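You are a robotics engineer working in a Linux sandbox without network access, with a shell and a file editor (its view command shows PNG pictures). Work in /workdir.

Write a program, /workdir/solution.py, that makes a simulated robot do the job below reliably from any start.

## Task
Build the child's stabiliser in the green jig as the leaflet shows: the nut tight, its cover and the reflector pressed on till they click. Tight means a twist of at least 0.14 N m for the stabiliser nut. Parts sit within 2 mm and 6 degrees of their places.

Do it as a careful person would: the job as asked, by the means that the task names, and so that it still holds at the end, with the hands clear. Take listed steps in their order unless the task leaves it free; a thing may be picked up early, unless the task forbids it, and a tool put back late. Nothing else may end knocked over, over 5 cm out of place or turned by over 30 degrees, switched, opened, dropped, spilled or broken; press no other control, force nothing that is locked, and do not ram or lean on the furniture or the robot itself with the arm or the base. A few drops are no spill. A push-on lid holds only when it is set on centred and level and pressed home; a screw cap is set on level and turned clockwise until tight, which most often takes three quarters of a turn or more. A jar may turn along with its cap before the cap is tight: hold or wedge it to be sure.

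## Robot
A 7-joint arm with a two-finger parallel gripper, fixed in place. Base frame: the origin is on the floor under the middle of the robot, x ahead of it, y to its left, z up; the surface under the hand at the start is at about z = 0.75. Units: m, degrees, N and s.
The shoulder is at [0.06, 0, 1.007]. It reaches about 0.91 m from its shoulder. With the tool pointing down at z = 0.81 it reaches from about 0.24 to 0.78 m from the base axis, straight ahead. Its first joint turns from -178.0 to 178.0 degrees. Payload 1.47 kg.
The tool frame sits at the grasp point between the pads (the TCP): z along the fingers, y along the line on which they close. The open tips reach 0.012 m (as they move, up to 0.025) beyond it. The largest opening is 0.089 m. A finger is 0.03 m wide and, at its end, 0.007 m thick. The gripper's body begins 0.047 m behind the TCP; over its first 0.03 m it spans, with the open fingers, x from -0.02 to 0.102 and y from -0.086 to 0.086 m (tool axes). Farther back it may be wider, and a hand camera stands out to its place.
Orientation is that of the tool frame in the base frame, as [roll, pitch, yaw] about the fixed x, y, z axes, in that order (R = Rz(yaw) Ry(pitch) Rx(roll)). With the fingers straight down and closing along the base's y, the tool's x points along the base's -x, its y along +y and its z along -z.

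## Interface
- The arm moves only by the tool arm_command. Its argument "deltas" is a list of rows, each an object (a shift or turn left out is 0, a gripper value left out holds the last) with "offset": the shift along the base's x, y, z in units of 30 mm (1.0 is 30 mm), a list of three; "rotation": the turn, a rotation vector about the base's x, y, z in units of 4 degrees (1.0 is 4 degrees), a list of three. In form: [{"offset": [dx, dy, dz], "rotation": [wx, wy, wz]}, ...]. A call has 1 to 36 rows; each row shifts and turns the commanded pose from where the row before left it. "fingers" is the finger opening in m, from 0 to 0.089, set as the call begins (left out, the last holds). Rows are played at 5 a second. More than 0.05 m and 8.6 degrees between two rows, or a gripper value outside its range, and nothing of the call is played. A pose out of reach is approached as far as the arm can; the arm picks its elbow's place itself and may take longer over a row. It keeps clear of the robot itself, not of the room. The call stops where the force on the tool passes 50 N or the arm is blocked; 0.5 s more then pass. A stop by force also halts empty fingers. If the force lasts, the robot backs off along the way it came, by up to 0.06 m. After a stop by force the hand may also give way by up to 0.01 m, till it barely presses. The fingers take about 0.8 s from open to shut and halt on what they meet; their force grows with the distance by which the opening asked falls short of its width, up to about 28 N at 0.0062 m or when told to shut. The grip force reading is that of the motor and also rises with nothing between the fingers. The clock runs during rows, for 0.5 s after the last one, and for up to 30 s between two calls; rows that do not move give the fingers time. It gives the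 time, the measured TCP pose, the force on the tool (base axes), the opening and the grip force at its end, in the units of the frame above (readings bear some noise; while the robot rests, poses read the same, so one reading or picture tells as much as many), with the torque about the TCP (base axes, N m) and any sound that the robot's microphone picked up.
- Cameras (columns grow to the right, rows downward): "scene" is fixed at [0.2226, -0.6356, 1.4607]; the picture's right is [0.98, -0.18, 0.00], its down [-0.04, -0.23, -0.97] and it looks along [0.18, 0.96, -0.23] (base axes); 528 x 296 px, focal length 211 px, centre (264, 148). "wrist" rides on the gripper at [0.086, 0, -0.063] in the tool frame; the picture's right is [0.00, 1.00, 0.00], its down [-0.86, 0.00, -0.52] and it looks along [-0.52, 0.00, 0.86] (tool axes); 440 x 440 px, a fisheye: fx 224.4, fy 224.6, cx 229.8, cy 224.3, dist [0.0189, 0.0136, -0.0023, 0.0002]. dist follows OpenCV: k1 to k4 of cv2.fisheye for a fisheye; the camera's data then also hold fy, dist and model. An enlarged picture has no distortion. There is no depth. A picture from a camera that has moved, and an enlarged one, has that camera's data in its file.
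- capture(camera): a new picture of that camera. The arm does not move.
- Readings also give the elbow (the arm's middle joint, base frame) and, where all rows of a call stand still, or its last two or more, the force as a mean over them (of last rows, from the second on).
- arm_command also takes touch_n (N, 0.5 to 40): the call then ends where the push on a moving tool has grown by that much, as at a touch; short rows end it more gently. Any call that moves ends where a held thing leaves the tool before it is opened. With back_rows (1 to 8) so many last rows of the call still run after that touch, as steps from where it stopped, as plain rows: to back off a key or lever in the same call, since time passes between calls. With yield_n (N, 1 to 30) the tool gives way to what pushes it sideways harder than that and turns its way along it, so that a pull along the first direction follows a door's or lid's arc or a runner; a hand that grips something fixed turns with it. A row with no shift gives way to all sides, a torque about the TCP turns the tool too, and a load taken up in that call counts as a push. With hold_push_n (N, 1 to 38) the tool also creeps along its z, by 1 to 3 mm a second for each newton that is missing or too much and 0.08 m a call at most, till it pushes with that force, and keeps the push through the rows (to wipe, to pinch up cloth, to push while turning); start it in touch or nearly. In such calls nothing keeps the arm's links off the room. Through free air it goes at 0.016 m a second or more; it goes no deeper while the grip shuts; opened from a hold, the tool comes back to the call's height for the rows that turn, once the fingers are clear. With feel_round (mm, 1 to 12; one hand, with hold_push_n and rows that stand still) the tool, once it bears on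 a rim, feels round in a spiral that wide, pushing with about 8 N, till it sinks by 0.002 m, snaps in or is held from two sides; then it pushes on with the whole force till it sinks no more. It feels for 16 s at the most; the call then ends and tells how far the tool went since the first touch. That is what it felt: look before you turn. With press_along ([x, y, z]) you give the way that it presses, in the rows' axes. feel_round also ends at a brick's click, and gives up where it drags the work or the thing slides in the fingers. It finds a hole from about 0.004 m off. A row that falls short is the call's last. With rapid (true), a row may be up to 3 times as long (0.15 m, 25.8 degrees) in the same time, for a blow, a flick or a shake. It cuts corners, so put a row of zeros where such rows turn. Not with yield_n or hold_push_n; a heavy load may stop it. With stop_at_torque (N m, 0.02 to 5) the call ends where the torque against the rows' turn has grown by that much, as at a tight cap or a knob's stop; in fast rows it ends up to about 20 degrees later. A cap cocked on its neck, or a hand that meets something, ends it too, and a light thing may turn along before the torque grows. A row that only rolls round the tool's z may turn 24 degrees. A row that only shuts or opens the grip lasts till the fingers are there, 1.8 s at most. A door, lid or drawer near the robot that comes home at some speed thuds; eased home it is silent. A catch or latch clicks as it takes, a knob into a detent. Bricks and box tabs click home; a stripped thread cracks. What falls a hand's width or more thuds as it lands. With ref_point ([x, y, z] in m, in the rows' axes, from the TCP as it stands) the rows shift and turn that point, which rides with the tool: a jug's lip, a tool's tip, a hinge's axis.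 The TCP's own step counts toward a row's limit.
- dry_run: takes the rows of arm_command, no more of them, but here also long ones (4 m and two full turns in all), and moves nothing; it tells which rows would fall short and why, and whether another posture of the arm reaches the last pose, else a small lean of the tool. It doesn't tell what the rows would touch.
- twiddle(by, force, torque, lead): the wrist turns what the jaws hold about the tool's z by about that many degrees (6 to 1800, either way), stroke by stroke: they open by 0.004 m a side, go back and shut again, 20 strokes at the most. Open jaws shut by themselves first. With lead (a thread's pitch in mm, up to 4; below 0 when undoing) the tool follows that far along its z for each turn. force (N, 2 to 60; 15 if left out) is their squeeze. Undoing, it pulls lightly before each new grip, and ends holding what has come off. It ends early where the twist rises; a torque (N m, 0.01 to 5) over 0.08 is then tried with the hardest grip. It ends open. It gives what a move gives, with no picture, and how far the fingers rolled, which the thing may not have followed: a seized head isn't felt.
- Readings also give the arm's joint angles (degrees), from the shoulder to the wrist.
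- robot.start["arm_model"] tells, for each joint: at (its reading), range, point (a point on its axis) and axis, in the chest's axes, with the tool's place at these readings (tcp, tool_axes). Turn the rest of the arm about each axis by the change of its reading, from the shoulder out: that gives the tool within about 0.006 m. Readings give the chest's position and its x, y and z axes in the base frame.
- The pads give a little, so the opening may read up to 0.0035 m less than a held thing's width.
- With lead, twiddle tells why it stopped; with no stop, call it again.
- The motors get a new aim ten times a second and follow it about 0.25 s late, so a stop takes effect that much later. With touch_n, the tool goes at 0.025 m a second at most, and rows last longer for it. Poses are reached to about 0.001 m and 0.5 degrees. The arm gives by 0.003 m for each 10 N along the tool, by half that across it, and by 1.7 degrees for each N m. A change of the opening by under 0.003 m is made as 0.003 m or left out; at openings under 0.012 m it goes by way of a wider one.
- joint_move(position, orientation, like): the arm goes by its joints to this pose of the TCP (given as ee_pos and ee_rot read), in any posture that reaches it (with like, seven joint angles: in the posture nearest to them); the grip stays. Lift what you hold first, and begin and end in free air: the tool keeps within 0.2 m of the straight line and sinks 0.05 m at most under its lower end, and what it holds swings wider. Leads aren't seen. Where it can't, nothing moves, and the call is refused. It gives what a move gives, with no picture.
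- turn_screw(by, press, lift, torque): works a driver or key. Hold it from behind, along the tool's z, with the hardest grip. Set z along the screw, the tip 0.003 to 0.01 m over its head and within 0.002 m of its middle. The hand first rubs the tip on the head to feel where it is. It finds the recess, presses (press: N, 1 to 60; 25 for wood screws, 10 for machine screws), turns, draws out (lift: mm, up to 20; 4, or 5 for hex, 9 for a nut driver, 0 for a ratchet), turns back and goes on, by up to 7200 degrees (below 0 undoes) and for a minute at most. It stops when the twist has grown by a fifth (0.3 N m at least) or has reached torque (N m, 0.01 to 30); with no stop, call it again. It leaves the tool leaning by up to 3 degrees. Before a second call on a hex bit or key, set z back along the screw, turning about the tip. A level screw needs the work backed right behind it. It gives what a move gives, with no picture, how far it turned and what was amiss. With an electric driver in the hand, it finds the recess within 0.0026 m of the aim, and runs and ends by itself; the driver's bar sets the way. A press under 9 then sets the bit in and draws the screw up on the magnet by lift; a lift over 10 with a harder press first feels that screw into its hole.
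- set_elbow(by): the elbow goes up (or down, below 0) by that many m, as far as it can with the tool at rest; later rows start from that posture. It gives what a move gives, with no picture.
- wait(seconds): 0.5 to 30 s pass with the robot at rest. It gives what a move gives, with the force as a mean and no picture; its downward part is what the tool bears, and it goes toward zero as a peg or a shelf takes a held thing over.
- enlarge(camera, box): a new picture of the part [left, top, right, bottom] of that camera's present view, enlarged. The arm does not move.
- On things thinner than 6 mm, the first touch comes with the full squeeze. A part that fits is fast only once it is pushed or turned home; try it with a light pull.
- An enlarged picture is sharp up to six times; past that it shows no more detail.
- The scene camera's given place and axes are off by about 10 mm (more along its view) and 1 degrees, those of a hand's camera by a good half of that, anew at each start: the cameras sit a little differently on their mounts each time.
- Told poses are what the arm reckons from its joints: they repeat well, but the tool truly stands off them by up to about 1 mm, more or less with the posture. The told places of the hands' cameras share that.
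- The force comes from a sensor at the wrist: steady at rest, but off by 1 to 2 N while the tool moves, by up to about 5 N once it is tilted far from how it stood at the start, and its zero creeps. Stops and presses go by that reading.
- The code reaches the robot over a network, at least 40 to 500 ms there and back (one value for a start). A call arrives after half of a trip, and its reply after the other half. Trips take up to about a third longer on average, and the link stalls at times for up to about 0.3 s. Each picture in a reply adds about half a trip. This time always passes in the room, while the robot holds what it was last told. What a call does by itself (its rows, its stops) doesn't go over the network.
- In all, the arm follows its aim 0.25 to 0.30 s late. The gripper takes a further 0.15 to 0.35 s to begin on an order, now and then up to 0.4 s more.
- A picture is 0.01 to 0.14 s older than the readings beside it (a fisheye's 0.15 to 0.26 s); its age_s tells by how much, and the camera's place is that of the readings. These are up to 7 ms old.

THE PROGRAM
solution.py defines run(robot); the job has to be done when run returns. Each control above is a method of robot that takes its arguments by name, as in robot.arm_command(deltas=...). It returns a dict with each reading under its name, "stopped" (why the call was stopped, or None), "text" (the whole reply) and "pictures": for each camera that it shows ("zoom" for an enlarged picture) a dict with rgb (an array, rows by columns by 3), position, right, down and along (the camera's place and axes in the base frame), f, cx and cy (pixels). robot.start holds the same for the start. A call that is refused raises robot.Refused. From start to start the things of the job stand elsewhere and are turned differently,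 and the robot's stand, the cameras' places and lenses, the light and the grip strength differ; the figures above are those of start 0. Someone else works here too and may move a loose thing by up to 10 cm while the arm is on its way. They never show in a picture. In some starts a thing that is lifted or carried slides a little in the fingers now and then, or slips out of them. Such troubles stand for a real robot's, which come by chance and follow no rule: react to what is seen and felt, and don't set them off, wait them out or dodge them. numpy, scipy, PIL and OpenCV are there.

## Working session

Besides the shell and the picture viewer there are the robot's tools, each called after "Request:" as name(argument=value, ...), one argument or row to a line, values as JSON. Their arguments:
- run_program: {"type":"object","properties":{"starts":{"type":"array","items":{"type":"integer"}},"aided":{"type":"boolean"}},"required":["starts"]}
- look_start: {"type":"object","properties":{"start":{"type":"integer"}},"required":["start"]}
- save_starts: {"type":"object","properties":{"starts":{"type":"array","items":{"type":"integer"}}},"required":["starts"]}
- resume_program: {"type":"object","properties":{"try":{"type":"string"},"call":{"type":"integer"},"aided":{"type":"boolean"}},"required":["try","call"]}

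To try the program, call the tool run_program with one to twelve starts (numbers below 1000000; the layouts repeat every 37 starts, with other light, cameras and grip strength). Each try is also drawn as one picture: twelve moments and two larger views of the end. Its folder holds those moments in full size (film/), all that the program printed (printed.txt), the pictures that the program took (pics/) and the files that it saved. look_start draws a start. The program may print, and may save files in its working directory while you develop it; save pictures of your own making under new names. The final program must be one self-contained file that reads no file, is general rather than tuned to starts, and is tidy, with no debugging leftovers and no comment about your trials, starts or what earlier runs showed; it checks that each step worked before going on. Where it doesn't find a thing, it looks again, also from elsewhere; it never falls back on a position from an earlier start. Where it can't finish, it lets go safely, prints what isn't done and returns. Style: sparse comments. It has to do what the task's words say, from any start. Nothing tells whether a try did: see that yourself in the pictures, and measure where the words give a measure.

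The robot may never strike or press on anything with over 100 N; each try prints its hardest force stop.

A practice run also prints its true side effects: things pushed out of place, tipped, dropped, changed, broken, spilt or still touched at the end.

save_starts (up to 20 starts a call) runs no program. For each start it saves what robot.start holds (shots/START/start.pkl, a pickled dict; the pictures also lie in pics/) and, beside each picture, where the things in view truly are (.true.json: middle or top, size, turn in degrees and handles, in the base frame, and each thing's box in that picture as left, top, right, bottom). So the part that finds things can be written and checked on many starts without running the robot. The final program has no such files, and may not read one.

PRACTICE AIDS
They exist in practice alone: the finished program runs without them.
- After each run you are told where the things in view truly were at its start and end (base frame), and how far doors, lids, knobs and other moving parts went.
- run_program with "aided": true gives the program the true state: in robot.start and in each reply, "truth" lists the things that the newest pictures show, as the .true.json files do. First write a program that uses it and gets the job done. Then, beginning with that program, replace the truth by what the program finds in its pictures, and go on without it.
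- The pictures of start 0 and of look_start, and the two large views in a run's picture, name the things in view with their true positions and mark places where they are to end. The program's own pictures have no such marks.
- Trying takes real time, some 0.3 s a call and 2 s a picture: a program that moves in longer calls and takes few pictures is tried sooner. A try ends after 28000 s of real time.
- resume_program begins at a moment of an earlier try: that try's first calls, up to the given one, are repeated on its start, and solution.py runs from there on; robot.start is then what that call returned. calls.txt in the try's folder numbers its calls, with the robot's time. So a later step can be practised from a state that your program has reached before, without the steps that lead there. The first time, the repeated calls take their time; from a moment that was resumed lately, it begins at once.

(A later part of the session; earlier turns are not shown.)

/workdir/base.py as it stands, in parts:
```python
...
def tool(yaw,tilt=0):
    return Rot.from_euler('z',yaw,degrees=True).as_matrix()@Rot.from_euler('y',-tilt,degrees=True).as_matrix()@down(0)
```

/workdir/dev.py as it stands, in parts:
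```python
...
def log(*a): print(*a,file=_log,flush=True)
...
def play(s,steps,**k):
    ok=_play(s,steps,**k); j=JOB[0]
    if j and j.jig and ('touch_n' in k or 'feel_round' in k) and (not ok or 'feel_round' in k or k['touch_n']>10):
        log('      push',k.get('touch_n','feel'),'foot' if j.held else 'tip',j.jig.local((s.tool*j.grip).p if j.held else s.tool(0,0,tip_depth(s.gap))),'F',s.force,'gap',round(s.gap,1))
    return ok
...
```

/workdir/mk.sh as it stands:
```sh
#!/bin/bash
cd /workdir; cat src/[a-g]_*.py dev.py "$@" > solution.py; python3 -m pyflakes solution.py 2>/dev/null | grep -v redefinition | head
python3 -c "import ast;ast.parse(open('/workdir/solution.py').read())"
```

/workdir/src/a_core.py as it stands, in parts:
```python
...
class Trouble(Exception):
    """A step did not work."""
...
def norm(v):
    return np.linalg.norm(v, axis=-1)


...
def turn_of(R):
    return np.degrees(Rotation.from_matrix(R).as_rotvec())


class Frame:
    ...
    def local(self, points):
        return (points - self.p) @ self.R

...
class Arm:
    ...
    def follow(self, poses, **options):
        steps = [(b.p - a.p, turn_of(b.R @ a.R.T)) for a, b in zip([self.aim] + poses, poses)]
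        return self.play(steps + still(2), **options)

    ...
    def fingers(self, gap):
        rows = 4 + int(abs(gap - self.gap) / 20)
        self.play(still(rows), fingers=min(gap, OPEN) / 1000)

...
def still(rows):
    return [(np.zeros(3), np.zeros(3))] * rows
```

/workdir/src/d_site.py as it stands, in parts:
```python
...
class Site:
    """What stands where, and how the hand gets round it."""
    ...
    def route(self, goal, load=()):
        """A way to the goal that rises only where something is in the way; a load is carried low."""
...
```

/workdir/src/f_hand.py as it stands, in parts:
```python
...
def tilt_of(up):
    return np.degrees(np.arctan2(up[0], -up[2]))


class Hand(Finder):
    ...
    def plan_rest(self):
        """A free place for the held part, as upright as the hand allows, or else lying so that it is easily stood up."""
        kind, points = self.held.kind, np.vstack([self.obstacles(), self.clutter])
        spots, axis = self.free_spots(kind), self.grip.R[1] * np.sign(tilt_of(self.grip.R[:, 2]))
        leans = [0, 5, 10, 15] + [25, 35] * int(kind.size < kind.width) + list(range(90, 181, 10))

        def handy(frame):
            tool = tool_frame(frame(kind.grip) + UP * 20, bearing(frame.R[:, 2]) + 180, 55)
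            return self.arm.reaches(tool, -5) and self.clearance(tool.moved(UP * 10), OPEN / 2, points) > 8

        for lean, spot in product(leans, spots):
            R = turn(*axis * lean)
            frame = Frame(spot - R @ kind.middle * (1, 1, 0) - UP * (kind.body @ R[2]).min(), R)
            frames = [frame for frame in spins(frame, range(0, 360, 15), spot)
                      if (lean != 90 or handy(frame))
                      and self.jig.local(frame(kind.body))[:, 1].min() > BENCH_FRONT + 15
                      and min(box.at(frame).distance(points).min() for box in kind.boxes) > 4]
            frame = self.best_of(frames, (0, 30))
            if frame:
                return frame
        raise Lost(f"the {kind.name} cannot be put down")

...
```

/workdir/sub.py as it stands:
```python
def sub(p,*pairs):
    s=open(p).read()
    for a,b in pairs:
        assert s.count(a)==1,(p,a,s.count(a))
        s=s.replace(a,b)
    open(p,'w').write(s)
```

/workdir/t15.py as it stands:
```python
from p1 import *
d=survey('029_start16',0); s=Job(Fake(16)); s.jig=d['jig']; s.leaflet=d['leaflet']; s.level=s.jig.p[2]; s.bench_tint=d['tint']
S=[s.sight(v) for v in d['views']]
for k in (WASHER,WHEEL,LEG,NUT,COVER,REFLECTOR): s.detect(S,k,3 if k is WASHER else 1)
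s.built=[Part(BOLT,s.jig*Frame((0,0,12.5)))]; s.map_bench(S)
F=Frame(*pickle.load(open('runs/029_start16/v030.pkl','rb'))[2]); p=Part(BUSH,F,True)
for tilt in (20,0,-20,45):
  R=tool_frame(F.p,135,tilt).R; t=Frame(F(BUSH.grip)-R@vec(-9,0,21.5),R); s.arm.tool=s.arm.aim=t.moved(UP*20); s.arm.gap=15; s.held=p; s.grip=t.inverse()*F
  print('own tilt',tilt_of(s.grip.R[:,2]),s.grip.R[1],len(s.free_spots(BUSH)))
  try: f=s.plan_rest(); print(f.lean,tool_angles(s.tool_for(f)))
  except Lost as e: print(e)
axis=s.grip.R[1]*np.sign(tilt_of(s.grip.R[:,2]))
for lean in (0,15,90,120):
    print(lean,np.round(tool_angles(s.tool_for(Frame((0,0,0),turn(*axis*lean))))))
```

```bash
cd /workdir && python3 - <<'E'
from sub import sub
sub('src/f_hand.py',("self.grip.R[1] * np.sign(tilt_of(","-self.grip.R[1] * np.sign(tilt_of("))
E
python3 t15.py | head -8; cat > chaos.py <<'E'

SALT=1; CHANCE=0.45; MOST=5
_go=Site.go; _rng=[None]; _dropped=[]
def go(s,goal,load=()):
    arm=s.arm
    if _rng[0] is None: _rng[0]=np.random.default_rng(int(abs(s.jig.p[:2]).sum())//5*5+SALT)
    if load and norm(goal.p-arm.tool.p)>40 and len(_dropped)<MOST and s.held.kind not in _dropped and _rng[0].random()<CHANCE:
        way=s.route(goal,load); k=int(_rng[0].integers(0,len(way))); _dropped.append(s.held.kind)
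        if k: arm.follow(way[:k])
        rest=way[k:k+3]; a=arm.aim
        log('  CHAOS drop',s.held.kind.name,s.jig.local((arm.tool*s.grip).p).round())
        arm.play([(q.p-p.p,turn_of(q.R@p.R.T)) for p,q in zip([a]+rest,rest)]+still(3),fingers=(arm.gap+7)/1000)
        arm.fingers(0); raise Trouble("chaos")
    return _go(s,goal,load)
Site.go=go
E
./mk.sh chaos.py; sed 's/  */ /g; s/\[ /[/g' runs/029_start2/log.txt | sed -n '/pick reflector/,$p' | cut -c1-150 | head -42
```

```text
own tilt -69.95668295398141 [-0.    1.   -0.02] 6
89.97290932052756 (np.float64(135.0058718925302), np.float64(20.04331704601857))
own tilt -89.95668295398141 [-0.    1.   -0.02] 6
89.97290932052756 (np.float64(135.0058718925302), np.float64(0.04331704601856684))
own tilt -109.95668295398141 [-0.    1.   -0.02] 6
89.97290932052756 (np.float64(135.0058718925302), np.float64(-19.956682953981428))
own tilt -44.956682953981414 [-0.    1.   -0.02] 6
4.9988170558538965 (np.float64(150.00587189253014), np.float64(-39.95668295398141))
[625s] pick reflector
 o077 measure reflector 0.55 [156. 38.3 -0.1] lean 0 moved [-0.5 0.1 0. ]
 o078 measure reflector 0.51 [156. 38.3 -0.2] lean 0 moved [-0.2 0. 0.1]
 TROUBLE in measure the reflector is not where it seemed to be
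 TROUBLE in pick the reflector is not where it seemed to be
[631s] seek reflector
 o079 LOCATE reflector guess [157.3 35.4 0. ] 0.52 [156.3 35.8 7.8] true-est [0.4 -0.3 -0.2] tilt 29 est 20
[644s] pick reflector
 o080 measure reflector 0.81 [155.4 33.5 0.8] lean 20 moved [0.2 -0.1 0.1]
 measure cpu 0.2 true-est [0.7 -0.7 -0.2] tilt 29 est 20
 plan_pick cpu 0.1 reflector None
 plan_pick cpu 1.6 reflector angles [-135. 0.] gap 48 room 3.2 ROUGH pad [12. 9. 21.7]
 o081 pinpoint reflector 0.72 [155.5 33.5 0.6] lean 20 moved [0. -0.1 0.2]
 o082 pinpoint reflector 0.69 [155.5 33.5 0.6] lean 20 moved [-0. 0. 0.]
 push 5 tip [165.2 47.8 32.4] F [-0.2 -0.5 1.4] gap 48.0
 TROUBLE in pick the fingers met something beside the reflector
[677s] seek reflector
 o083 LOCATE reflector guess [156.6 35.2 0. ] 0.54 [155.8 36. 6.3] true-est [0.6 -0.8 1.2] tilt 29 est 30
[696s] pick reflector
 o084 measure reflector 0.86 [156.9 32.1 0.2] lean 30 moved [-0.1 0.2 -0.3]
 measure cpu 0.2 true-est [0.4 -0.2 1. ] tilt 29 est 30
 plan_pick cpu 0.0 reflector None
 plan_pick cpu 0.6 reflector angles [-128. 0.] gap 30 room 1.2 ROUGH pad [12. 0. 22.1]
 o085 pinpoint reflector 0.79 [156.5 32.1 1.1] lean 30 moved [-0. 0.4 -0.9]
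 o086 pinpoint reflector 0.76 [156.3 32. 1.1] lean 30 moved [0.1 0.2 -0. ]
 push 5 tip [156.5 48.9 30.1] F [0.5 -0.4 1. ] gap 30.4
 TROUBLE in pick the fingers met something beside the reflector
[733s] seek reflector
 o087 LOCATE reflector guess [156.3 35.3 0. ] 0.49 [156. 35.5 6.8] true-est [0.9 -0.3 0.7] tilt 29 est 17
[754s] pick reflector
 o088 measure reflector 0.80 [155.4 33.5 -0.1] lean 17 moved [-0.2 0.1 -0.1]
 measure cpu 0.4 true-est [1. -0.8 0.6] tilt 29 est 17
 plan_pick cpu 0.0 reflector None
 plan_pick cpu 1.7 reflector angles [-116. 10.] gap 84 room 1.8 ROUGH pad [9. 27. 21.5]
 o089 pinpoint reflector 0.65 [155.5 33.5 -0.5] lean 17 moved [-0. -0.1 0.4]
 o090 pinpoint reflector 0.54 [155.5 33.5 -0.5] lean 17 moved [0. 0. 0.]
 o091 pinpoint reflector 0.91 [155.5 32.3 0.4] lean 26 moved [1.3 0.3 -0.5]
 o092 pinpoint reflector 0.90 [155.6 32.4 0.4] lean 26 moved [-0.1 -0.1 -0. ]
 o093 regauge reflector 0.40 [181.4 38.1 1.1] lean 26 moved [1.1 0.5 -0.3]
 o094 regauge reflector 0.59 [182.1 41.7 2. ] lean 19 moved [-1.1 -0. -0.1]
 regauge cpu 0.5 true-est [1.1 -0.1 -0.5] tilt 32 est 19 gap 22.8
[789s] put_down
```

```bash
cd /workdir && ls && cat mk.sh chaos.py dev.py && wc -l src/*.py
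```

```text
ba.pkl
ba.py
base.py
c1.py
c2.py
c3.py
c4.py
c5.py
c6.py
c7.py
chaos.py
d1.py
d2.py
dev.py
j1.py
jigfit.pkl
lay.py
lg.sh
m2.py
m3.py
m4.py
m5.py
m6.py
m7.py
meas.py
mk.sh
mo.py
mont.py
off.py
p1.py
p2.py
p3.py
pics
runs
shots
solution.py
src
src_021
src_025
src_old
start0
sub.py
t1.py
t10.py
t11.py
t12.py
t13.py
t14.py
t15.py
t2.py
t3.py
t4.py
t5.py
t6.py
t7.py
t8.py
t9.py
x1.py
x2.py
#!/bin/bash
cd /workdir; cat src/[a-g]_*.py dev.py "$@" > solution.py; python3 -m pyflakes solution.py 2>/dev/null | grep -v redefinition | head
python3 -c "import ast;ast.parse(open('/workdir/solution.py').read())"

SALT=1; CHANCE=0.45; MOST=5
_go=Site.go; _rng=[None]; _dropped=[]
def go(s,goal,load=()):
    arm=s.arm
    if _rng[0] is None: _rng[0]=np.random.default_rng(int(abs(s.jig.p[:2]).sum())//5*5+SALT)
    if load and norm(goal.p-arm.tool.p)>40 and len(_dropped)<MOST and s.held.kind not in _dropped and _rng[0].random()<CHANCE:
        way=s.route(goal,load); k=int(_rng[0].integers(0,len(way))); _dropped.append(s.held.kind)
        if k: arm.follow(way[:k])
        rest=way[k:k+3]; a=arm.aim
        log('  CHAOS drop',s.held.kind.name,s.jig.local((arm.tool*s.grip).p).round())
        arm.play([(q.p-p.p,turn_of(q.R@p.R.T)) for p,q in zip([a]+rest,rest)]+still(3),fingers=(arm.gap+7)/1000)
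        arm.fingers(0); raise Trouble("chaos")
    return _go(s,goal,load)
Site.go=go

import pickle,time
np.set_printoptions(precision=1,suppress=True,linewidth=190)
_log=open('log.txt','w')
def log(*a): print(*a,file=_log,flush=True)
_fit=fit; _n=[0]
def _draw(view,pts,img):
    for p in view.project(pts):
        if np.isfinite(p).all() and abs(p).max()<5000: cv2.circle(img,(int(round(p[0]*8)),int(round(p[1]*8))),6,(255,0,0),-1,cv2.LINE_AA,3)
def dump(v): return dict(rgb=v.rgb,told=(v.told.p,v.told.R),eye=(v.eye.p,v.eye.R),tool=(v.tool.p,v.tool.R),gap=v.gap,focal=v.focal,centre=v.centre,dist=v.dist)
import sys
def fit(views,shape,frame,*a,**k):
    F,s=_fit(views,shape,frame,*a,**k)
    if shape not in (jig_shape,sheet_shape,socket_shape) and sys._getframe(1).f_code.co_name!='<genexpr>':
        v=views[-1]; img=v.rgb.copy(); _draw(v,F(v.outline(shape,F)[::2,:3]),img); _n[0]+=1
        who=sys._getframe(1).f_code.co_name
        cv2.imwrite(f'o{_n[0]:03d}_{shape.__self__.name}_{who}_{int(s*100)}.jpg',img[...,::-1])
        pickle.dump((dump(v),(frame.p,frame.R),(F.p,F.R)),open(f'v{_n[0]:03d}.pkl','wb'))
        log(f'     o{_n[0]:03d} {who} {shape.__self__.name} {s:.2f}',JOB[0].jig.local(F.p),f'lean {F.lean:.0f} moved',JOB[0].arm.tool.R.T@(F.p-frame.p))
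    return F,s
JOB=[None]
def _extra(r):
    known=('time','ee_pos','ee_rot','wrist_force','mean force','ft_torque','finger_gap','grasp_force','joint angles','elbow','chest position','chest axes','text','pictures','truth','stopped','stops so far')
    return {k:v for k,v in r.items() if k not in known and 'joints allow' not in k and 'stopped in' not in k}
_play=Arm.play
def play(s,steps,**k):
    ok=_play(s,steps,**k); j=JOB[0]
    if j and j.jig and ('touch_n' in k or 'feel_round' in k) and (not ok or 'feel_round' in k or k['touch_n']>10):
        log('      push',k.get('touch_n','feel'),'foot' if j.held else 'tip',j.jig.local((s.tool*j.grip).p if j.held else s.tool(0,0,tip_depth(s.gap))),'F',s.force,'gap',round(s.gap,1))
    return ok
Arm.play=play
_read=Arm.read
def read(s,r):
    x=_extra(r); st=r.get('stopped') or ''
    if hasattr(s,'reply') and (x or (st and 'changed by as much' not in st)): log('      reply',r['time'],st[:110],str(x).replace('out of reach, approached as far as the arm can','OOR')[:90],np.round(r['joint angles']) if 'reach' in str(x) else '')
    return _read(s,r)
Arm.read=read
def _plain(x):
    if isinstance(x,Kind): return ('K',x.name)
    if isinstance(x,Step): return ('S',x.name)
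    if isinstance(x,(Frame,Box,Part,Arm,Camera,Job,View)): return ('O',type(x).__name__,{k:_plain(v) for k,v in vars(x).items() if k not in ('robot','reply','smooth') and not (k=='arm' and isinstance(x,Camera))})
    if isinstance(x,list): return [_plain(v) for v in x]
    if isinstance(x,dict): return ('D',[(_plain(k),_plain(v)) for k,v in x.items()])
    return x
_k=[0]
def snap(s):
    _k[0]+=1; pickle.dump(_plain(s),open(f's{_k[0]}.pkl','wb')); return f's{_k[0]}'
def _wrap(cls,name,after=None):
    f=getattr(cls,name)
    def g(s,*a,**k):
        JOB[0]=s; t=time.process_time()
        if not after: log(f'[{s.arm.reply["time"]:.0f}s] {name}',*[getattr(x,'name',None) or x.kind.name for x in a])
        try: r=f(s,*a,**k)
        except (Trouble,Lost) as e: log('  TROUBLE in',name,e,snap(s) if not hasattr(e,'s') else ''); e.s=1; raise
        if after: log(f'  {name} cpu {time.process_time()-t:.1f}',after(s,r,*a))
        return r
    setattr(cls,name,g)
for _m in ('insert','pick','put_down','seek','press_home'): _wrap(Job,_m)
_wrap(Job,'shift_leaflet',lambda s,r,*a:(s.jig.local(s.leaflet.p),s.leaflet.yaw-s.jig.yaw))
_wrap(Job,'calibrate',lambda s,r:(s.jig.p,round(s.jig.yaw,1)))
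_wrap(Job,'survey',lambda s,r,*a:' '.join(p.kind.name[:4]+str(s.jig.local(p.frame.p).round().astype(int).tolist()).replace(' ','')+(f'^{p.frame.lean:.0f}' if p.frame.lean>1 else '') for p in s.loose)+f' clutter {len(s.clutter)} bulk {len(s.bulk)}')
_wrap(Job,'plan_pick',lambda s,r,p,*a:p.kind.name+' '+(f'angles {np.round(tool_angles(r[0]))} gap {r[1]} room {r[2]:.1f}{" ROUGH"*r[3]} pad {r[0].local(p.frame(p.kind.grip))}' if r else 'None'))
_sight=Finder.map_bench
def map_bench(s,sights):
    pickle.dump(dict(views=[dump(x.view) for x in sights],jig=(s.jig.p,s.jig.R),leaflet=(s.leaflet.p,s.leaflet.R),tint=s.bench_tint,built=[(p.kind.name,p.frame.p,p.frame.R) for p in s.built]),open(f'survey{_n[0]}.pkl','wb'))
    return _sight(s,sights)
Finder.map_bench=map_bench
NAMES={'stabiliser axle bolt':'bolt','stabiliser washer':'washer','brass wheel bush':'bush','pink stabiliser wheel':'wheel','white stabiliser leg':'leg','stabiliser nut':'nut','black nut cover':'cover','round orange reflector':'reflector'}
TRUTH=[[]]
_init=Arm.__init__
def _arm_init(s,robot):
    en=robot.enlarge
    def enlarge(**k):
        r=en(**k); TRUTH[0]=r.get('truth') or []; return r
    robot.enlarge=enlarge; _init(s,robot)
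Arm.__init__=_arm_init
def _true(s,part):
    t=[x for x in TRUTH[0] if NAMES.get(x['name'])==part.kind.name]
    if not t: return ''
    x=min(t,key=lambda x:norm(vec(*x['centre'])*1e3-part.middle))
    return f"true-est {vec(*x['centre'])*1e3-part.middle} tilt {x['tilt']} est {part.frame.lean:.0f}"
_wrap(Job,'measure',lambda s,r,p:_true(s,p))
_wrap(Job,'regauge',lambda s,r,*a:_true(s,s.held)+f' gap {s.arm.gap:.1f}')

_fp=find_pose
def find_pose(sights,kind,guess,known,boxes,level):
    F,sup=_fp(sights,kind,guess,known,boxes,level); j=JOB[0]; _n[0]+=1; ims=[]
    for x in sights:
        img=x.view.rgb.copy()
        if F: _draw(x.view,F(x.view.outline(kind.outline,F)[::2,:3]),img)
        ims.append(img)
    cv2.imwrite(f'o{_n[0]:03d}_{kind.name}_locate_{int(sup*100)}.jpg',np.hstack(ims)[...,::-1])
    pickle.dump(dict(views=[dump(x.view) for x in sights],kind=kind.name,guess=guess,known=known,boxes=[(b.span,b.frame.p,b.frame.R) for b in boxes],level=level,tint=j.bench_tint,truth=TRUTH[0]),open(f'l{_n[0]:03d}.pkl','wb'))
    log(f'     o{_n[0]:03d} LOCATE {kind.name} guess',j.jig.local(guess),f'{sup:.2f}',*((j.jig.local(F(kind.middle)),_true(j,Part(kind,F)) or f'lean {F.lean:.0f}') if F else ()))
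    return F,sup
_wrap(Job,'plan_rest',lambda s,r:f'{s.jig.local(r.p)} lean {r.lean:.0f} tool {np.round(tool_angles(s.tool_for(r)))}')
_sc=Job.stand_clear
def stand_clear(s):
    _sc(s)
    if s.jig:
        try:
            s.arm.fingers(OPEN); s.go(s.viewpoint(s.jig(30,0,60),150,s.jig.R@vec(0,-95,0))); cv2.imwrite('end.jpg',s.camera.close(s.jig(40,0,55),110).rgb[...,::-1])
            log('END',s.arm.clicks,*[f"{NAMES[x['name']]}{s.jig.local(vec(*x['centre'])*1e3).round(1).tolist()}" for x in TRUTH[0] if x['name'] in NAMES])
        except Trouble: pass
Job.stand_clear=stand_clear

_tg=Arm.tangled
def tangled(s):
    t=_tg(s); d=s.joints[4:]-s.wrist_angles(s.tool)
    if t or abs(d[2])>25: log('      POSTURE',t,s.joints.round(),s.wrist_angles(s.tool).round())
    return t
Arm.tangled=tangled
  335 src/a_core.py
  209 src/b_view.py
   76 src/c_things.py
  263 src/c_units.py
  191 src/d_site.py
  183 src/e_find.py
  250 src/f_hand.py
  262 src/g_job.py
 1769 total
```

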